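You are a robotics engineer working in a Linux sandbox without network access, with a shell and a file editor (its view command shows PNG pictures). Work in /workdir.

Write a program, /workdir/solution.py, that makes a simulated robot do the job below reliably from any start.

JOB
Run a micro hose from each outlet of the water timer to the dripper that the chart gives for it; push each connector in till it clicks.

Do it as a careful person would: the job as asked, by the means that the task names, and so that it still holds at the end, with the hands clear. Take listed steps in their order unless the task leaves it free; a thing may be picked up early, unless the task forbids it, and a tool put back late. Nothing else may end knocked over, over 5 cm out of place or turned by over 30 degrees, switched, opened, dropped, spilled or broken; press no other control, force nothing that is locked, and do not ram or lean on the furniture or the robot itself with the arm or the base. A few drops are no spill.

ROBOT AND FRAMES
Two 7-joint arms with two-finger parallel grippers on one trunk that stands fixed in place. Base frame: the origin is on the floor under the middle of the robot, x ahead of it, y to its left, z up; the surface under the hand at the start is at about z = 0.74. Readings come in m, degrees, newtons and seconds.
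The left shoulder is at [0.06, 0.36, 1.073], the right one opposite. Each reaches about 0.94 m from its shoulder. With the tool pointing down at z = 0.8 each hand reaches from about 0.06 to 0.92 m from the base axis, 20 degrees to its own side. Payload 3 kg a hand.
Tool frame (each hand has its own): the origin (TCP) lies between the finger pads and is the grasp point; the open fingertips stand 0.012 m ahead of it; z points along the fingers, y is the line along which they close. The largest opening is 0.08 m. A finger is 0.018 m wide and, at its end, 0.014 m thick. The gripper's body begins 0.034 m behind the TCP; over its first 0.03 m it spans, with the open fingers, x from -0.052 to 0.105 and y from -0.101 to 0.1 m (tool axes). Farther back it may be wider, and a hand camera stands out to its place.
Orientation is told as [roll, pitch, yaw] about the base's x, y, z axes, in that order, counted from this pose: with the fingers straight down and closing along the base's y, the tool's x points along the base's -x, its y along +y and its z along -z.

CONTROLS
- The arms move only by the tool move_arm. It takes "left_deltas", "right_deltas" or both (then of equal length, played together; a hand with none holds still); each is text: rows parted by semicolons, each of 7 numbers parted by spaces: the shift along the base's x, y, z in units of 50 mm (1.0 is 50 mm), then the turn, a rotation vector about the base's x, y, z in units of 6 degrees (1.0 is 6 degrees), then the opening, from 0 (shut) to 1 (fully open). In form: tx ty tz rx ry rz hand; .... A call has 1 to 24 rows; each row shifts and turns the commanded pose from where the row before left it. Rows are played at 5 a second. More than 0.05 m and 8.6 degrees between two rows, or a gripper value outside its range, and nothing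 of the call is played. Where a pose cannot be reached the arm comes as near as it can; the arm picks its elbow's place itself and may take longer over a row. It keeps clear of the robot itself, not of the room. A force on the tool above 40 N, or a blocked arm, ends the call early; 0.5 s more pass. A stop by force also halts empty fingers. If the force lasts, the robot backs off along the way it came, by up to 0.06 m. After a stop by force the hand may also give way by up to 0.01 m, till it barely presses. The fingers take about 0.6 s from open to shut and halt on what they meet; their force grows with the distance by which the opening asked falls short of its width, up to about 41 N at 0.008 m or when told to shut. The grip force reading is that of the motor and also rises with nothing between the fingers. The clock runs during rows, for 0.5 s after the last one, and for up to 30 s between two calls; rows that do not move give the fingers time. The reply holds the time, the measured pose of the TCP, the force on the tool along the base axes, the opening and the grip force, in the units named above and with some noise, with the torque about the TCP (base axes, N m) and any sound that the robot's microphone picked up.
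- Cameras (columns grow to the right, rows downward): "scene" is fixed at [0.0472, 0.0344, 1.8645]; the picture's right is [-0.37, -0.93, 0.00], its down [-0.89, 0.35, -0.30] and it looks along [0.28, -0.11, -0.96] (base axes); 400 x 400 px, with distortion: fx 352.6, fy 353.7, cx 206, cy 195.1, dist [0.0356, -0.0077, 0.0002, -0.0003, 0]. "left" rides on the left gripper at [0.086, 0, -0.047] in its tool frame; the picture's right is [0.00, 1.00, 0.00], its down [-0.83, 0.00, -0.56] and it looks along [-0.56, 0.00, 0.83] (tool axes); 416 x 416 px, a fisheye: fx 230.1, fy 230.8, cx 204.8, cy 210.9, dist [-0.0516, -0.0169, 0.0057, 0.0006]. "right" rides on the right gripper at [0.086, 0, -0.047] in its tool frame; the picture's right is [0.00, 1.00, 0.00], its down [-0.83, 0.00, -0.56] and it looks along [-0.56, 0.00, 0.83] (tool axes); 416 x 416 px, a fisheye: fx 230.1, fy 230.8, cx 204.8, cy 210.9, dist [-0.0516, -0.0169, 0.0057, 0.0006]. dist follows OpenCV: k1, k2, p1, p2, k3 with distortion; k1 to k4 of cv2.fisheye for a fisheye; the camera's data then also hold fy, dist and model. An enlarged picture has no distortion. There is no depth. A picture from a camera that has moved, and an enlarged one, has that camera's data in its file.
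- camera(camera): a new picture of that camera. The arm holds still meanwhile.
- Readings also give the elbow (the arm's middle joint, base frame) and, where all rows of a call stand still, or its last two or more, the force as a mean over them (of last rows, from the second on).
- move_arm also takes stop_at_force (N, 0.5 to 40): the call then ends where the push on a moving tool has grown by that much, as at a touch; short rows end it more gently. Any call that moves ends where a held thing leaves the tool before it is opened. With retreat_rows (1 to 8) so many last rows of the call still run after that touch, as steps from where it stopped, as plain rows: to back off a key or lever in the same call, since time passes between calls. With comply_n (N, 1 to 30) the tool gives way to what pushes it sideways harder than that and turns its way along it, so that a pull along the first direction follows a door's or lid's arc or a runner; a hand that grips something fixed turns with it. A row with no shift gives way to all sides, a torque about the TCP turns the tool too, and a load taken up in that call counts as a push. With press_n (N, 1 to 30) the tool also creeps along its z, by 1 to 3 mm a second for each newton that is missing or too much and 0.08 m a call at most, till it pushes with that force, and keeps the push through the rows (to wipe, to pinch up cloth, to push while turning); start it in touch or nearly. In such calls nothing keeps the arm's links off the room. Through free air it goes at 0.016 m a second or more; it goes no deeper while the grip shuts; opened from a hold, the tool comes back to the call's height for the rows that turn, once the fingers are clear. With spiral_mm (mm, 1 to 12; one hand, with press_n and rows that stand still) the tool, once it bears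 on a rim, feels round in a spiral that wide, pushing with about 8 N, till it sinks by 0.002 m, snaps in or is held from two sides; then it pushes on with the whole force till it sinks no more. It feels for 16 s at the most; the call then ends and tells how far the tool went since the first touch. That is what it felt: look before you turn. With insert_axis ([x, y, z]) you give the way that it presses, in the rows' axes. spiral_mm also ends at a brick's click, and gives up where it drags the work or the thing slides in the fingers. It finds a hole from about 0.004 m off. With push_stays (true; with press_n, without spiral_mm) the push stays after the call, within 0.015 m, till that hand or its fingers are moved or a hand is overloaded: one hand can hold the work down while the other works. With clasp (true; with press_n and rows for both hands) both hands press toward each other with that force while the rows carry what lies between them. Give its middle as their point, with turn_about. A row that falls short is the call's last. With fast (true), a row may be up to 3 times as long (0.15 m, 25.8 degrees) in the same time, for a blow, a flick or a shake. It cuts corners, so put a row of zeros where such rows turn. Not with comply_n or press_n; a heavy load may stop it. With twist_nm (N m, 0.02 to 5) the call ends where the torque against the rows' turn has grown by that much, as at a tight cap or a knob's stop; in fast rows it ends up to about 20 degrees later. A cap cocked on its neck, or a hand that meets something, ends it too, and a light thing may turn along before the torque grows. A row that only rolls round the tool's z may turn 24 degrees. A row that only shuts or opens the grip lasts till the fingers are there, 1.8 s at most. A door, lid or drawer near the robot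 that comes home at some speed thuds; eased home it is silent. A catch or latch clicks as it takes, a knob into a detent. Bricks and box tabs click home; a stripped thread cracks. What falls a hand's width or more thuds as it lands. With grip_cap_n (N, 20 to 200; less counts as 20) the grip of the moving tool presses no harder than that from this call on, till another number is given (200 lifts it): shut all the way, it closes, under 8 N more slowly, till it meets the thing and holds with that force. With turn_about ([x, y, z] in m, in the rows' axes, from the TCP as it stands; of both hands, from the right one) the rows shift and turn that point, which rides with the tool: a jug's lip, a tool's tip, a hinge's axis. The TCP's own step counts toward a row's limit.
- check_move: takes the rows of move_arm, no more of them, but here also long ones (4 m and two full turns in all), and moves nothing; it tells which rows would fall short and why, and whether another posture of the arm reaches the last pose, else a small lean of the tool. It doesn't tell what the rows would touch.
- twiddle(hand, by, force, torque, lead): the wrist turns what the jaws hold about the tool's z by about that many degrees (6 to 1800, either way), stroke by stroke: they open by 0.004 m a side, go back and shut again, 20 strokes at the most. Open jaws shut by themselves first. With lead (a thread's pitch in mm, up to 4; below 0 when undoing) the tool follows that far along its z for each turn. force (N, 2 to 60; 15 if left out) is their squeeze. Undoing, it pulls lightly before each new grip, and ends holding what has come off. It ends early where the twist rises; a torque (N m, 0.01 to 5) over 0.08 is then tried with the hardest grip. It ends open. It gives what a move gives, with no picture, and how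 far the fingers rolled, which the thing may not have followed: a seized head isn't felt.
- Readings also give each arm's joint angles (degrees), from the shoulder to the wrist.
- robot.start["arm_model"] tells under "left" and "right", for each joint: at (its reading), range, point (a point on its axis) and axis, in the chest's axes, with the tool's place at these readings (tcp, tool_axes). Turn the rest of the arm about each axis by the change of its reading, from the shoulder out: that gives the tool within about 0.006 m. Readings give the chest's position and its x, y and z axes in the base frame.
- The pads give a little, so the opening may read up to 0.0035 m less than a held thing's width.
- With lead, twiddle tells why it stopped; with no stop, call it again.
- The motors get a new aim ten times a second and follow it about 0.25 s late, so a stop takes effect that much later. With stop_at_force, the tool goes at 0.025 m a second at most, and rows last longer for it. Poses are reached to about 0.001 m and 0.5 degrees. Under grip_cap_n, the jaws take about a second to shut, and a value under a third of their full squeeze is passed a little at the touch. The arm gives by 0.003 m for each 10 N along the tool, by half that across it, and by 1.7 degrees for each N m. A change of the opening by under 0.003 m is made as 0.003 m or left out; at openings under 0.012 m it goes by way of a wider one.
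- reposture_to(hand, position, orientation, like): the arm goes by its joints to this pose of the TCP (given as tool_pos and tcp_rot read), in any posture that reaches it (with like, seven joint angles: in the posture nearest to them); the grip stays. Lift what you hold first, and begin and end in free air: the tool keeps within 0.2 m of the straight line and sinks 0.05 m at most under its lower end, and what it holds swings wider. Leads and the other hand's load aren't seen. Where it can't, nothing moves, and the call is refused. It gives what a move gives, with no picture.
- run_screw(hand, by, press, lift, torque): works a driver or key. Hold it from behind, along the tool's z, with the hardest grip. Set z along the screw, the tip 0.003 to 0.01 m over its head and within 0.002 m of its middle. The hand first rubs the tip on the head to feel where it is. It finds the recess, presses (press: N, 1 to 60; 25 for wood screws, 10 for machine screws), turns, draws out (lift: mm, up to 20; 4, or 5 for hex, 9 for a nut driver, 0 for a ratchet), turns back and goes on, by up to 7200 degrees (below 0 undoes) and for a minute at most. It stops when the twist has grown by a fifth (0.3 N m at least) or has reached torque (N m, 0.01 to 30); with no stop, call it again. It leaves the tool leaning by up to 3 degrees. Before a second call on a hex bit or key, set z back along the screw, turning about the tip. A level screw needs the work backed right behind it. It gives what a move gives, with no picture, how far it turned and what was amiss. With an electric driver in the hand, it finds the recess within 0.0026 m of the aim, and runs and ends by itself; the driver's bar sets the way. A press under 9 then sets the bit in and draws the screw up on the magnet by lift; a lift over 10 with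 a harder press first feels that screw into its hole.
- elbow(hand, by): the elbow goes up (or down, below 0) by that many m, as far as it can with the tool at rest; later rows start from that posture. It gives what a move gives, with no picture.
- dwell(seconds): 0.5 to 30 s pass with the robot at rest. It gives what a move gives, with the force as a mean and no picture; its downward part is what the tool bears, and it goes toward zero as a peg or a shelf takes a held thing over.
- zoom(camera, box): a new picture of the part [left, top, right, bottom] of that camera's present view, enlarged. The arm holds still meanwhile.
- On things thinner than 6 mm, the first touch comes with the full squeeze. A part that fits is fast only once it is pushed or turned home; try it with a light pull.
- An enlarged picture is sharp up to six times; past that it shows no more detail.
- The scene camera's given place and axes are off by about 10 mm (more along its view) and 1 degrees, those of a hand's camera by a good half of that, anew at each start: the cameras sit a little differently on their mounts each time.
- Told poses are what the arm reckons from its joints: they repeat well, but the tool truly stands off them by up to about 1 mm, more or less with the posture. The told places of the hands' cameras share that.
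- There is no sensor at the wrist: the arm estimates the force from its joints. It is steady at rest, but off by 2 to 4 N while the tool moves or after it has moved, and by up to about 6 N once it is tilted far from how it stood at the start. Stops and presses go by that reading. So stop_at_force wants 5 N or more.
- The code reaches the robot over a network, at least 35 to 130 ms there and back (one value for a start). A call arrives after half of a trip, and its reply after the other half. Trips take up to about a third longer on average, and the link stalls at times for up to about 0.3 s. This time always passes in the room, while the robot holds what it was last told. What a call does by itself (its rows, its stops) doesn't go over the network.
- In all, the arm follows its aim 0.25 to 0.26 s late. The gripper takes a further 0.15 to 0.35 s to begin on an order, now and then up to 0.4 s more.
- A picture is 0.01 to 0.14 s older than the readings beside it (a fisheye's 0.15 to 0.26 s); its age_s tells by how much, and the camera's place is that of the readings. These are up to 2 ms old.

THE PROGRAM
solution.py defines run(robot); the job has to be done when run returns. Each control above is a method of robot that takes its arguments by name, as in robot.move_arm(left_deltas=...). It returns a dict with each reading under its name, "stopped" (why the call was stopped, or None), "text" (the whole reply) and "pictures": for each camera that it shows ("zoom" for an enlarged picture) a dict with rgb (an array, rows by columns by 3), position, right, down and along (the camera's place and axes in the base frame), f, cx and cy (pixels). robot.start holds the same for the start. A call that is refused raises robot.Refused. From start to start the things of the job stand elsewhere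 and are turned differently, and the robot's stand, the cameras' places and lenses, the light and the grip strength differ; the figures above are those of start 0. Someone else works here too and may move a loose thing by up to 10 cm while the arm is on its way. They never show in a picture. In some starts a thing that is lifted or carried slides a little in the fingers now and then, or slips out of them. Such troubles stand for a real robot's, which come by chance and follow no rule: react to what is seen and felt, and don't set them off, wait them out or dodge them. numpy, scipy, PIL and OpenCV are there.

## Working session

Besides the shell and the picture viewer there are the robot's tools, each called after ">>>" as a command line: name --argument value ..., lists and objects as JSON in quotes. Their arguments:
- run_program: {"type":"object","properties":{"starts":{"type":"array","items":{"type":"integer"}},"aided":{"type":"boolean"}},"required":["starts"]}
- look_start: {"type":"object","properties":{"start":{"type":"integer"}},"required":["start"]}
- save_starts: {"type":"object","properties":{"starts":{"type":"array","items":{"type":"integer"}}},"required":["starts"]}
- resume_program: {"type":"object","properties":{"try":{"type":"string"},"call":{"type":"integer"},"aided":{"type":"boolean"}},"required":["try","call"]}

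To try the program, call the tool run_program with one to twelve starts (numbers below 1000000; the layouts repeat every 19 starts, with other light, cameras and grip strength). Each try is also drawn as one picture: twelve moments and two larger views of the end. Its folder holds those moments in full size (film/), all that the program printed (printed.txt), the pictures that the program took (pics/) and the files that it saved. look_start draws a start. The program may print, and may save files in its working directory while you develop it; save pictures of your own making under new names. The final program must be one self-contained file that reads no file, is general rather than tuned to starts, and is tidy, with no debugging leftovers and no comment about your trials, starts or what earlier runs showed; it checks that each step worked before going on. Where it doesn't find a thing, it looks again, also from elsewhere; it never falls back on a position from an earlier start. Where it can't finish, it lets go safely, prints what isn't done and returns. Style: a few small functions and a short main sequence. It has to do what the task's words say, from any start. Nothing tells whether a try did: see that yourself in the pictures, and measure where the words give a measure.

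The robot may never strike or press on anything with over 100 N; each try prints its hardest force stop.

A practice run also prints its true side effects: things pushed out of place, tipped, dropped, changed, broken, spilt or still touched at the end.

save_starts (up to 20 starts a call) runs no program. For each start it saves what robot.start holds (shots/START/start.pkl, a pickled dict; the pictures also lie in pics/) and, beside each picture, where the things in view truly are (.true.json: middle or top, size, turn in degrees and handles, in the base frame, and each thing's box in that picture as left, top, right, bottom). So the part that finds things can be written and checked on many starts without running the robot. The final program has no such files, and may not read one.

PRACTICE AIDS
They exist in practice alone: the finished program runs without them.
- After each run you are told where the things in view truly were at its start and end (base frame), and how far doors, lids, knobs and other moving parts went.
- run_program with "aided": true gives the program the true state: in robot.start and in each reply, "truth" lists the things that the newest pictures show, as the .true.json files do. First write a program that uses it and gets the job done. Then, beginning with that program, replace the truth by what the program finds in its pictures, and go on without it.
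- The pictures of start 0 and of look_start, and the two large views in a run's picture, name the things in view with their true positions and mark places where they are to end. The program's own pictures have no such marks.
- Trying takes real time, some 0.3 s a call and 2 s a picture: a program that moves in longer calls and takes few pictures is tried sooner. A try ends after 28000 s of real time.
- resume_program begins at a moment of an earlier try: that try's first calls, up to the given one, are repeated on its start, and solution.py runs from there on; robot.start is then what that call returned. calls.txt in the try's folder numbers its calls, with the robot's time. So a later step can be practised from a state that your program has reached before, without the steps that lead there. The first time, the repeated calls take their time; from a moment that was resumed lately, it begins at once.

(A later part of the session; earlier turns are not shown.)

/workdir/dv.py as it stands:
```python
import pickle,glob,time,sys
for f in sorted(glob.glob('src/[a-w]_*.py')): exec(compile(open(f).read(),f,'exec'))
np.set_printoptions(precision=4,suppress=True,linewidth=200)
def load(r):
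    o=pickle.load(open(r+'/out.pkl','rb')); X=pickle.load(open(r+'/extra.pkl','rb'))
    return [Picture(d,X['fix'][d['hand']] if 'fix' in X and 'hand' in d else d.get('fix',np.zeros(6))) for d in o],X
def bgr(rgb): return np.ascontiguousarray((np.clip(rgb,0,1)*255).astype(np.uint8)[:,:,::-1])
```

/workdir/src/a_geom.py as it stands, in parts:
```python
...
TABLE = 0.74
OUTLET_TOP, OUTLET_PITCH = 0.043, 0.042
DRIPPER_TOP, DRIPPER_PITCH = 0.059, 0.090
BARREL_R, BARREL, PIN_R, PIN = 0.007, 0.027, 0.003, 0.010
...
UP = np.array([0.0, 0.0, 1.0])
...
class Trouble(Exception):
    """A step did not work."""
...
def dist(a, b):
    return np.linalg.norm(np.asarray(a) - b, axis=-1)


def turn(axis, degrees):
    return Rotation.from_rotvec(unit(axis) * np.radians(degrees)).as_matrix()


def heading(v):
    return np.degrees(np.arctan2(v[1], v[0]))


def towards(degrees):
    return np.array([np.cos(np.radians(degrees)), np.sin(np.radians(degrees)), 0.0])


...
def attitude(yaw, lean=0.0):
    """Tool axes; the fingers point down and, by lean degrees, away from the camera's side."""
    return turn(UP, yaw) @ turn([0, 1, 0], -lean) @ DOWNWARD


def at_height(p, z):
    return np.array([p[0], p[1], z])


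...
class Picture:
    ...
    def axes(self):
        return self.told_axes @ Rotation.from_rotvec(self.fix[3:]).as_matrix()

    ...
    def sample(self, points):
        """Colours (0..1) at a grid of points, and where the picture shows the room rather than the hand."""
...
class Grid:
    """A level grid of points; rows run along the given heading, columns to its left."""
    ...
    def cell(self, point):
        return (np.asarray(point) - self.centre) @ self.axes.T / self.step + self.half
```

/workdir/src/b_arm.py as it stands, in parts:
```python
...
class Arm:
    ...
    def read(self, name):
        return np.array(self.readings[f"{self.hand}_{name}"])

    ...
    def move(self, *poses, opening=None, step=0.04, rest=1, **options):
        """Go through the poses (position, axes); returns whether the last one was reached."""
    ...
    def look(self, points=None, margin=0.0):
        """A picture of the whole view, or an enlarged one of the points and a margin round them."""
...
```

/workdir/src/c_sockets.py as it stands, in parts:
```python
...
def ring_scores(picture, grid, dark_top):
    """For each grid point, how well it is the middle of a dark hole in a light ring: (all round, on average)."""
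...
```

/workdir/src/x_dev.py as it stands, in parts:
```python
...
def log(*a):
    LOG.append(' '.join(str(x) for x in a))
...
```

```bash
cd /workdir; for r in runs/014_*; do echo $r; grep -v '^    ' $r/log.txt | cut -c1-700; grep -c 'reach\|short' $r/log.txt; done; cat > t6.py <<'E'
exec(open('dv.py').read())
ims=[]
for r in sorted(glob.glob('runs/014_*')):
    P,X=load(r)
    ims.append(np.hstack([cv2.resize(P[i].rgb[:,:,::-1],(280,280),interpolation=cv2.INTER_AREA) for i in X['chart'][1:2]+X['drip'][:1]+X['over']['left']]))
cv2.imwrite('v/a.png',np.vstack(ims))
E
python t6.py
```

```text
runs/014_start0
survey 0.10729649969008984 [[0, 1, 6, 7], [0, 1, 2, 3, 4, 5, 8, 9], [4, 5, 10, 11], [0, 1, 2, 3, 4, 5, 7, 8, 9, 10, 11], [0, 1, 2, 3, 4, 5, 8, 9], [0, 1, 2, 3, 4, 5, 7, 8, 9, 10], [0, 1, 2, 3, 4, 5, 7, 8, 9], [0, 1, 2, 3, 4, 5, 8, 9, 10], [0, 1, 2, 3, 4, 5, 8, 9], [0, 1, 2, 3, 4, 5, 7, 8, 9, 10], [0, 1, 2, 3, 4, 5, 7, 8, 9], [0, 1, 2, 3, 4, 5, 8, 9, 10]] [ 0.4177 -0.05    0.7836 -0.0031  0.0421] [ 0.4898 -0.0503  0.7997 -0.004   0.0901] [ 0.0057  0.0031  0.008  -0.     -0.0095  0.0041] [-0.0002 -0.001   0.0122  0.0033  0.0039  0.0058]
0
runs/014_start1
survey 0.11574399938188099 [[0, 1, 6, 7], [0, 1, 2, 3, 4, 5, 8, 9], [4, 5, 10, 11], [0, 1, 2, 3, 4, 5, 7, 11], [0, 1, 2, 3, 4, 5, 8, 9], [0, 1, 2, 3, 4, 5, 7, 8, 9, 10], [0, 1, 2, 3, 4, 7, 8, 9], [0, 1, 2, 3, 4, 5, 8, 9, 10], [0, 1, 2, 3, 4, 5, 7, 8, 9], [0, 1, 2, 3, 4, 5, 7, 8, 9, 10], [0, 1, 2, 3, 4, 5, 7, 8, 9], [0, 1, 2, 3, 4, 5, 8, 9, 10]] [ 0.4687 -0.1505  0.7841  0.0002  0.042 ] [ 0.5406 -0.1505  0.8003 -0.0005  0.09  ] [ 0.003  -0.0039  0.0031  0.0016  0.0091  0.0076] [-0.0059 -0.0018  0.0091 -0.0103  0.0163  0.0109]
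0
runs/014_start11
survey 0.14239702251012104 [[0, 6, 7], [0, 1, 2, 3, 4, 5, 8, 9], [5, 10, 11], [0, 1, 2, 3, 4, 5, 6, 7, 8, 9, 10, 11], [0, 1, 2, 3, 4, 5, 8, 9, 10], [0, 1, 2, 3, 4, 5, 7, 8, 9, 10], [0, 1, 2, 3, 4, 7, 8, 9], [1, 2, 3, 4, 5, 8, 9, 10], [0, 1, 2, 3, 4, 5, 8, 9, 10], [0, 1, 2, 3, 4, 5, 7, 8, 9, 10], [0, 1, 2, 3, 4, 5, 7, 8, 9], [0, 1, 2, 3, 4, 5, 8, 9, 10]] [ 0.6682 -0.0507  0.784   0.0014  0.0421] [ 0.7401 -0.0508  0.8002  0.0014  0.0901] [-0.0006  0.0002 -0.0086  0.0003 -0.0004  0.0052] [-0.001   0.0028 -0.0218 -0.0017  0.0034 -0.0049]
4
runs/014_start12
survey 0.1333902179909754 [[0, 1, 6, 7], [0, 1, 2, 3, 4, 5, 8, 9], [4, 5, 10, 11], [0, 1, 2, 3, 4, 5, 7, 8, 9, 10, 11], [0, 1, 2, 3, 4, 5, 8, 9], [0, 1, 2, 3, 4, 5, 7, 8, 9, 10], [0, 1, 2, 3, 4, 7, 8, 9], [0, 1, 2, 3, 4, 5, 8, 9, 10], [0, 1, 2, 3, 4, 5, 8, 9], [0, 1, 2, 3, 4, 5, 7, 8, 9, 10], [0, 1, 2, 3, 4, 5, 7, 8, 9], [0, 1, 2, 3, 4, 5, 8, 9, 10]] [ 0.5178 -0.0999  0.7849 -0.0005  0.042 ] [ 0.59   -0.1     0.8006 -0.0002  0.0901] [-0.0034 -0.0013  0.0017  0.0023 -0.0024  0.0004] [-0.0064  0.0024  0.0034 -0.0028  0.0146 -0.0005]
0
runs/014_start16
survey 0.11957591556649273 [[0, 1, 6, 7], [0, 1, 2, 3, 4, 5, 8, 9], [4, 5, 10, 11], [0, 1, 2, 3, 4, 5, 6, 7, 8, 9, 10, 11], [0, 1, 2, 3, 4, 5, 8, 9], [0, 1, 2, 3, 4, 5, 7, 8, 9, 10], [0, 1, 2, 3, 4, 5, 7, 8, 9], [0, 1, 2, 3, 4, 5, 8, 9, 10], [0, 1, 2, 3, 4, 5, 8, 9, 10], [0, 1, 2, 3, 4, 5, 7, 8, 9, 10], [0, 1, 2, 3, 4, 5, 7, 8, 9], [0, 1, 2, 3, 4, 5, 8, 9, 10]] [ 0.4691 -0.2     0.7843  0.0006  0.042 ] [ 0.5411 -0.2     0.8004  0.0005  0.09  ] [-0.0033 -0.0023 -0.0033  0.0064 -0.0029  0.0091] [-0.0003  0.0033  0.0125 -0.0065 -0.0011 -0.0077]
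0
runs/014_start8
survey 0.10445762857541271 [[0, 1, 6, 7], [0, 1, 2, 3, 4, 5, 8, 9], [5, 10, 11], [0, 1, 2, 3, 4, 5, 6, 7, 8, 9, 10, 11], [0, 1, 2, 3, 4, 5, 8, 9], [0, 1, 2, 3, 4, 5, 7, 8, 9, 10], [0, 1, 2, 3, 4, 5, 7, 8, 9], [0, 1, 2, 3, 4, 5, 8, 9, 10], [0, 1, 2, 3, 4, 5, 8, 9, 10], [0, 1, 2, 3, 4, 5, 7, 8, 9, 10], [0, 1, 2, 3, 4, 5, 7, 8, 9], [0, 1, 2, 3, 4, 5, 8, 9, 10]] [ 0.418  -0.1012  0.7842 -0.0004  0.042 ] [ 0.4899 -0.1012  0.8001 -0.0009  0.0899] [-0.0116  0.0036 -0.0015 -0.0081  0.0072 -0.0018] [ 0.003  -0.0053 -0.005  -0.0031  0.0119  0.0074]
0
```

View /workdir/v/a.png

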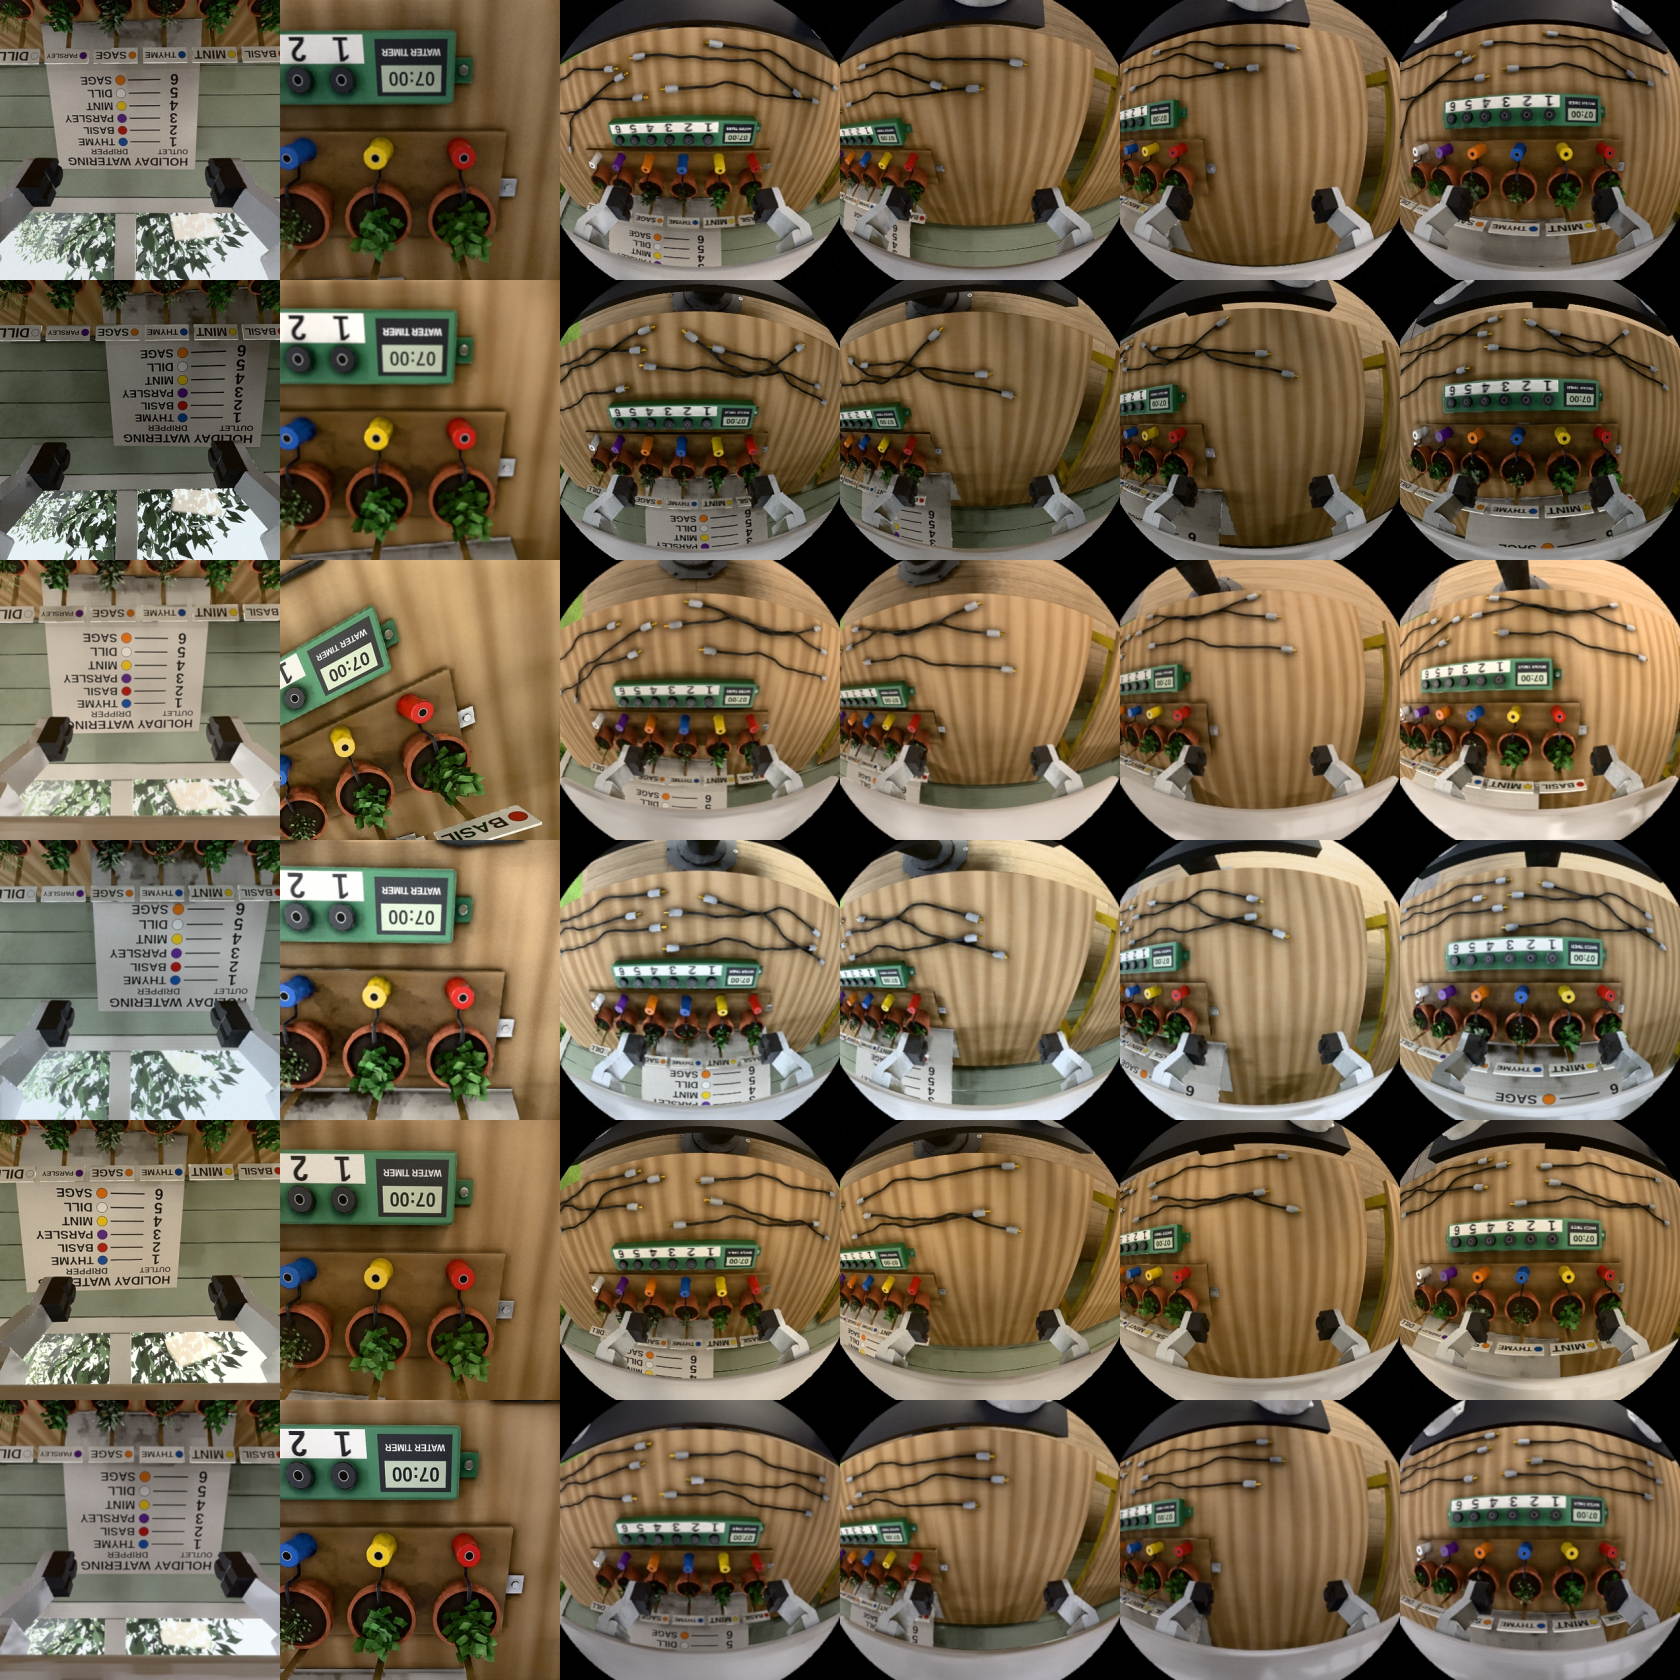

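```bash
cd /workdir && sed -i 's/OUTLET_TOP, OUTLET_PITCH = 0.043/OUTLET_TOP, OUTLET_PITCH = 0.044/; s/DRIPPER_TOP, DRIPPER_PITCH = 0.059/DRIPPER_TOP, DRIPPER_PITCH = 0.060/' src/a_geom.py; head -12 runs/014_start1/log.txt | cut -c1-120; grep 'reach\|short' runs/014_start11/log.txt | cut -c1-330; cat > t7.py <<'E'
exec(open('dv.py').read())
ims=[]
for r in sorted(glob.glob('runs/014_*')):
    P,X=load(r); S=X['S']; c=S[:6].mean(0)
    row=[]
    for nn in (0.30,):
      for i in X['chart']:
        yy,zz=np.meshgrid(np.arange(0.3,-0.3,-0.0015),np.arange(1.2,0.8,-0.0015))
        pts=np.stack([c[0]+nn+0*yy,c[1]+yy,zz],-1)
        rgb,seen=P[i].sample(pts); row.append(bgr(rgb*(0.5+0.5*seen[...,None])))
    ims.append(np.hstack(row))
cv2.imwrite('v/a.png',np.vstack(ims))
E
python t7.py
```

```text
    move l 3.0 [0.4195, 0.4504, 1.0802] [0.0, 0.0, 0.0] F [-1.5, 1.8, -1.4] w 0.0799 q [1, -33, -14, 148, -8, 64, -7] 
    move r 5.6 [0.4999, -0.0792, 1.08] [0.0, 0.0, 0.0] F [-1.9, -1.2, -0.5] w 0.0799 q [11, -5, 21, 123, 2, 62, 31] 
    move r 7.3 [0.479, -0.1566, 0.9943] [0.1, 10.0, 0.6] F [-3.7, -0.7, 0.1] w 0.0799 q [8, -4, 16, 133, 6, 60, 20] 
    move r 9.7 [0.6205, -0.1494, 1.1198] [0.1, 0.3, -0.2] F [-2.2, -0.8, 0.5] w 0.0799 q [7, 8, 14, 102, -2, 71, 22] 
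    move r 11.8 [0.4816, -0.1614, 0.9946] [0.1, 9.8, 0.2] F [-1.0, -0.1, -0.9] w 0.0799 q [8, -4, 16, 133, 6, 60, 20] 
    move r 14.6 [0.4205, 0.0006, 1.1001] [0.0, 0.1, 0.2] F [-1.9, -0.8, -0.6] w 0.0799 q [17, -9, 27, 123, 4, 65, 42] 
    move r 16.6 [0.4796, -0.1552, 0.9943] [0.1, 10.1, 0.2] F [-1.8, 0.2, -0.5] w 0.0799 q [9, -3, 16, 133, 6, 60, 21] 
    move r 18.7 [0.5218, -0.145, 0.9673] [0.1, 10.1, 0.2] F [-1.5, -1.9, -0.2] w 0.0799 q [8, 6, 15, 126, 3, 58, 22] 
    move r 21.1 [0.4519, -0.1438, 0.9126] [-0.1, -25.2, 0.7] F [-0.9, -0.4, -1.1] w 0.0799 q [0, -4, 23, 155, -59, 10, 8
    move r 24.0 [0.4916, -0.1605, 0.986] [0.2, 0.0, 55.2] F [-0.6, -0.3, -0.6] w 0.0799 q [21, -6, 4, 139, 1, 47, -31] 
    move r 28.1 [0.4929, -0.1345, 0.9857] [-0.1, -0.3, -54.6] F [-1.1, 1.0, 1.0] w 0.0799 q [17, -4, 10, 136, 0, 47, 82]
    move r 30.9 [0.552, 0.0295, 1.0305] [-0.1, 9.9, 0.2] F [-1.7, -0.4, -0.6] w 0.0799 q [22, 21, 17, 96, 0, 72, 38] 
    move r 19.6 [0.7214, 0.0502, 1.0071] [-1.2, 5.3, -26.5] F [0.5, -0.7, 1.2] w 0.0799 q [29, 63, 6, 28, -1, 93, 58] ['right hand out of reach, approached as far as the arm can: row 4 (row 4: the arm is stretched; short by 0.01 m and 3.0 degrees)']
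    move r 21.3 [0.7432, -0.0273, 1.0243] [-0.4, 8.5, -6.7] F [-0.1, 1.6, 0.8] w 0.0799 q [23, 64, 7, 23, -2, 100, 33] ['right hand out of reach, approached as far as the arm can: row 4 (row 4: the arm is stretched; short by 0.027 m and 7.0 degrees)']
    move l 34.5 [0.7166, -0.0381, 0.9678] [0.0, 9.6, 0.0] F [-1.5, -0.2, -0.7] w 0.0799 q [28, 68, 8, 24, -3, 96, 31] ['left hand out of reach, approached as far as the arm can: row 15 (row 15: the arm is stretched; short by 0.016 m and 0.0 degrees)']
    move l 62.2 [0.7225, 0.1336, 1.0003] [-0.1, 25.1, -0.1] F [-3.0, -1.7, -0.5] w 0.0799 q [20, 65, -12, 24, 18, 116, 16] ['left hand out of reach, approached as far as the arm can: row 7 (row 7: the arm is stretched; short by 0.033 m and 0.0 degrees)']
```

View /workdir/v/a.png

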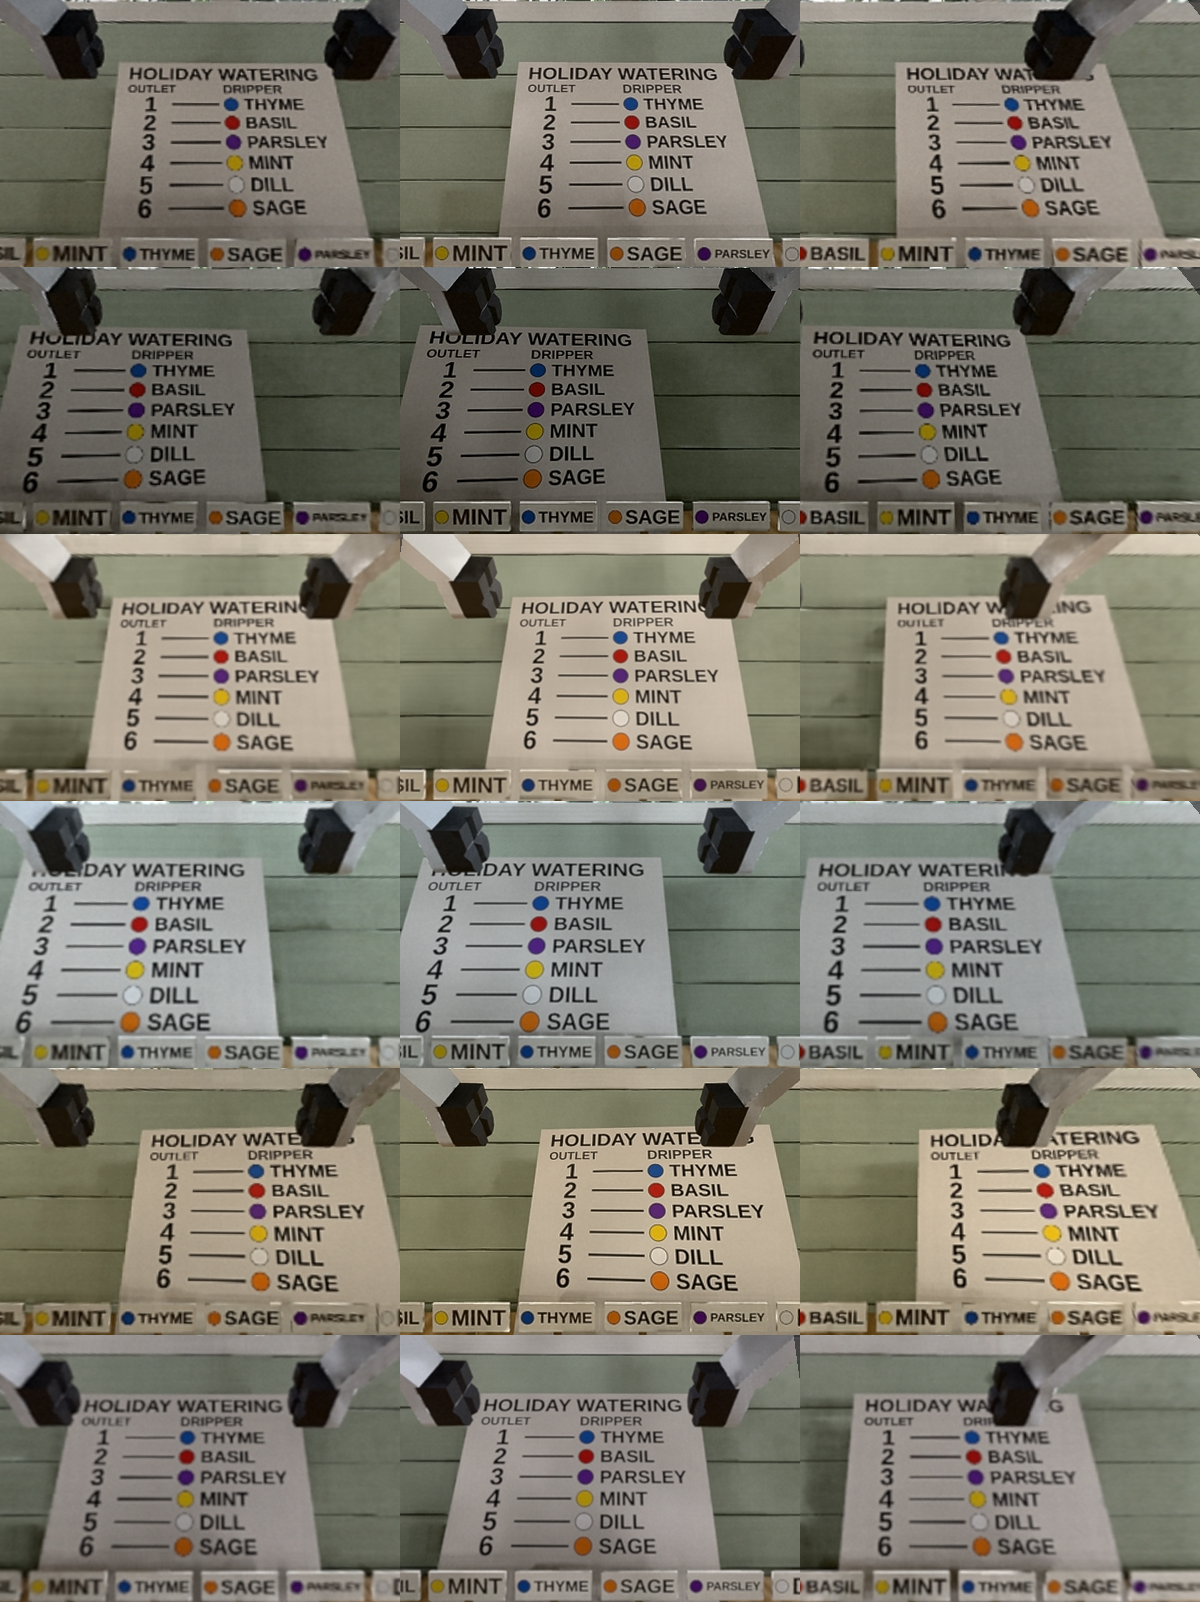

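```bash
cd /workdir && cat > src/e_chart.py <<'E'


# ---------------------------------------------------------------- chart
def tint(rgb):
    """Colour without brightness."""
    return rgb / (rgb.max(-1, keepdims=True) + 0.02)


def chart_colours(picture, bench):
    """The colours of the six dots at the ends of the chart's lines, from outlet 1 down, or None."""
    left, rise = np.meshgrid(np.arange(0.33, -0.33, -0.001), np.arange(0.18, -0.14, -0.001))
    rgb = picture.sample(bench.point(0.29 + 0.35 * rise, left, TABLE + 0.21 + rise))[0]
    paper = cv2.dilate(cv2.blur(rgb, (3, 3)), np.ones((31, 31), np.uint8))
    colourful = np.ptp(tint(rgb / (paper + 0.02)), axis=-1)
    dots = cv2.blur(colourful, (13, 13)) - cv2.blur(colourful, (41, 41))
    grey = cv2.blur(np.log(rgb.mean(-1) + 0.02), (41, 3))
    lines = np.minimum(np.roll(grey, 7, 0), np.roll(grey, -7, 0)) - grey
    lines = np.roll(ndimage.maximum_filter(lines, (5, 1)), 50, 1)
    best = (0.6, None)
    for pitch in np.arange(24, 44, 0.5):
        rows = np.round(pitch * np.arange(6)).astype(int)
        dot, line = (np.sort([np.roll(score, -row, 0) for row in rows], 0) for score in (dots, lines))
        total = dot.sum(0) * (dot[1] > 0.1) * (line[0] > 0.08)
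        row, column = np.unravel_index(total[:-rows[-1]].argmax(), total.shape)
        if total[row, column] > best[0]:
            best = total[row, column], cv2.blur(rgb, (5, 5))[row + rows, column]
    return best[1]


def dripper_colours(pictures, drippers):
    """The colour of each dripper's top."""
    rims = drippers[:, None] + 0.008 * np.array([towards(a) for a in range(0, 360, 30)])
    rgb, seen = (np.concatenate(part, 1) for part in zip(*[p.sample(rims) for p in pictures]))
    return np.array([np.median(c[s], 0) for c, s in zip(rgb, seen)])


def read_chart(arm, bench, colours):
    """For each outlet, the index of its dripper."""
    for left, height in [(0, 1.05), (0.1, 1.08), (-0.1, 1.08), (0, 1.12)]:
        arm.move((bench.point(-0.02, left, height), attitude(bench.yaw, 45)), rest=2)
        dots = chart_colours(arm.look(bench.point(0.29, left, 1.0), 0.25), bench)
        if dots is not None:
            unlike = dist(tint(dots)[:, None], tint(colours))
            outlets, drippers = linear_sum_assignment(unlike)
            if unlike[outlets, drippers].max() < 0.4:
                return drippers
    raise Trouble("the chart could not be read")
E
cat >> src/c_sockets.py <<'E'


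class Bench:
    """The outlets and drippers, and a frame at the outlets' middle: back, left, and the height over the floor."""

    def __init__(self, outlets, drippers):
        self.outlets, self.drippers = outlets, drippers
        self.yaw = heading(outlets[0] - outlets[-1]) - 90
        self.axes = turn(UP, self.yaw)
        self.origin = at_height(outlets.mean(0), 0.0)
        self.table = outlets[0, 2] - OUTLET_TOP

    def point(self, back, left, z):
        return self.origin + np.stack(np.broadcast_arrays(back, left, z), -1) @ self.axes.T

    def local(self, points):
        return (points - self.origin) @ self.axes
E
cat > t8.py <<'E'
exec(open('dv.py').read())
for r in sorted(glob.glob('runs/014_*')):
    P,X=load(r); S=X['S']; b=Bench(S[:6],S[6:])
    col=dripper_colours([P[i] for i in X['drip']],b.drippers)
    for i in X['chart']:
        t=time.time(); dots=chart_colours(P[i],b)
        if dots is None: print(r,i,None); continue
        unlike=dist(tint(dots)[:,None],tint(col)); o,d=linear_sum_assignment(unlike); m=unlike[o,d].copy(); unlike[o,d]=9
        print(r,i,d,m.round(2),unlike.min(1).round(2),round(time.time()-t,2))
P,X=load('runs/014_start1')
for i in (1,3,5):
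    p=P[i]; g=Grid(X['S'][:6].mean(0),(0.05,0.17),0.0005); w,m=ring_scores(p,g,True); print([round(float(w[tuple(slice(int(v)-16,int(v)+16) for v in g.cell(s))].max()),3) for s in X['S'][:6]])
cv2.imwrite('v/a.png',np.hstack([P[i].rgb[:,:,::-1] for i in (0,1,3,5)]))
E
python t8.py
```

```text
runs/014_start0 13 [2 0 4 1 5 3] [0.02 0.02 0.08 0.05 0.08 0.09] [0.53 0.38 0.57 0.3  0.69 0.34] 1.56
runs/014_start0 14 [2 0 4 1 5 3] [0.01 0.02 0.07 0.03 0.08 0.08] [0.52 0.38 0.57 0.3  0.7  0.35] 1.57
runs/014_start0 15 [2 0 4 1 5 3] [0.03 0.05 0.09 0.04 0.08 0.08] [0.55 0.41 0.56 0.3  0.69 0.35] 1.45
runs/014_start1 17 [2 0 4 1 5 3] [0.14 0.1  0.19 0.06 0.05 0.08] [0.63 0.43 0.56 0.31 0.71 0.33] 1.42
runs/014_start1 18 [2 0 4 1 5 3] [0.14 0.11 0.23 0.07 0.05 0.08] [0.63 0.43 0.58 0.31 0.71 0.33] 1.31
runs/014_start1 19 [2 0 4 1 5 3] [0.11 0.08 0.15 0.05 0.05 0.06] [0.62 0.41 0.55 0.31 0.7  0.33] 1.33
runs/014_start11 13 [2 0 4 1 5 3] [0.06 0.12 0.17 0.3  0.09 0.25] [0.55 0.47 0.53 0.32 0.51 0.28] 1.75
runs/014_start11 14 [2 0 4 1 5 3] [0.06 0.12 0.17 0.28 0.09 0.23] [0.55 0.46 0.53 0.31 0.51 0.28] 1.48
runs/014_start11 15 [2 0 4 1 5 3] [0.05 0.09 0.14 0.28 0.09 0.23] [0.54 0.44 0.53 0.31 0.51 0.27] 1.42
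runs/014_start12 13 [2 0 4 1 5 3] [0.09 0.14 0.21 0.23 0.07 0.21] [0.58 0.47 0.46 0.34 0.55 0.32] 1.49
runs/014_start12 14 [2 0 4 1 5 3] [0.1  0.13 0.22 0.24 0.07 0.21] [0.58 0.47 0.46 0.35 0.55 0.31] 1.47
runs/014_start12 15 [2 0 4 1 5 3] [0.12 0.14 0.21 0.24 0.07 0.22] [0.6  0.47 0.45 0.35 0.54 0.31] 1.51
runs/014_start16 13 [2 0 4 1 5 3] [0.03 0.02 0.06 0.13 0.07 0.11] [0.52 0.32 0.59 0.29 0.59 0.32] 1.46
runs/014_start16 14 [2 0 4 1 5 3] [0.03 0.02 0.06 0.13 0.06 0.09] [0.53 0.32 0.58 0.29 0.59 0.33] 1.5
runs/014_start16 15 [2 0 4 1 5 3] [0.02 0.01 0.06 0.11 0.07 0.09] [0.54 0.35 0.58 0.29 0.6  0.32] 1.31
runs/014_start8 13 [2 0 4 1 5 3] [0.08 0.07 0.16 0.1  0.05 0.14] [0.58 0.45 0.54 0.29 0.67 0.34] 1.47
runs/014_start8 14 [2 0 4 1 5 3] [0.07 0.06 0.15 0.1  0.05 0.13] [0.57 0.44 0.54 0.3  0.67 0.35] 1.47
runs/014_start8 15 [2 0 4 1 5 3] [0.06 0.05 0.14 0.09 0.04 0.11] [0.56 0.43 0.54 0.3  0.68 0.35] 1.44
[0.046, 0.065, 0.07, 0.072, 0.066, 0.058]
[0.047, 0.066, 0.068, 0.055, 0.071, 0.057]
[0.055, 0.071, 0.066, 0.056, 0.06, 0.055]
```

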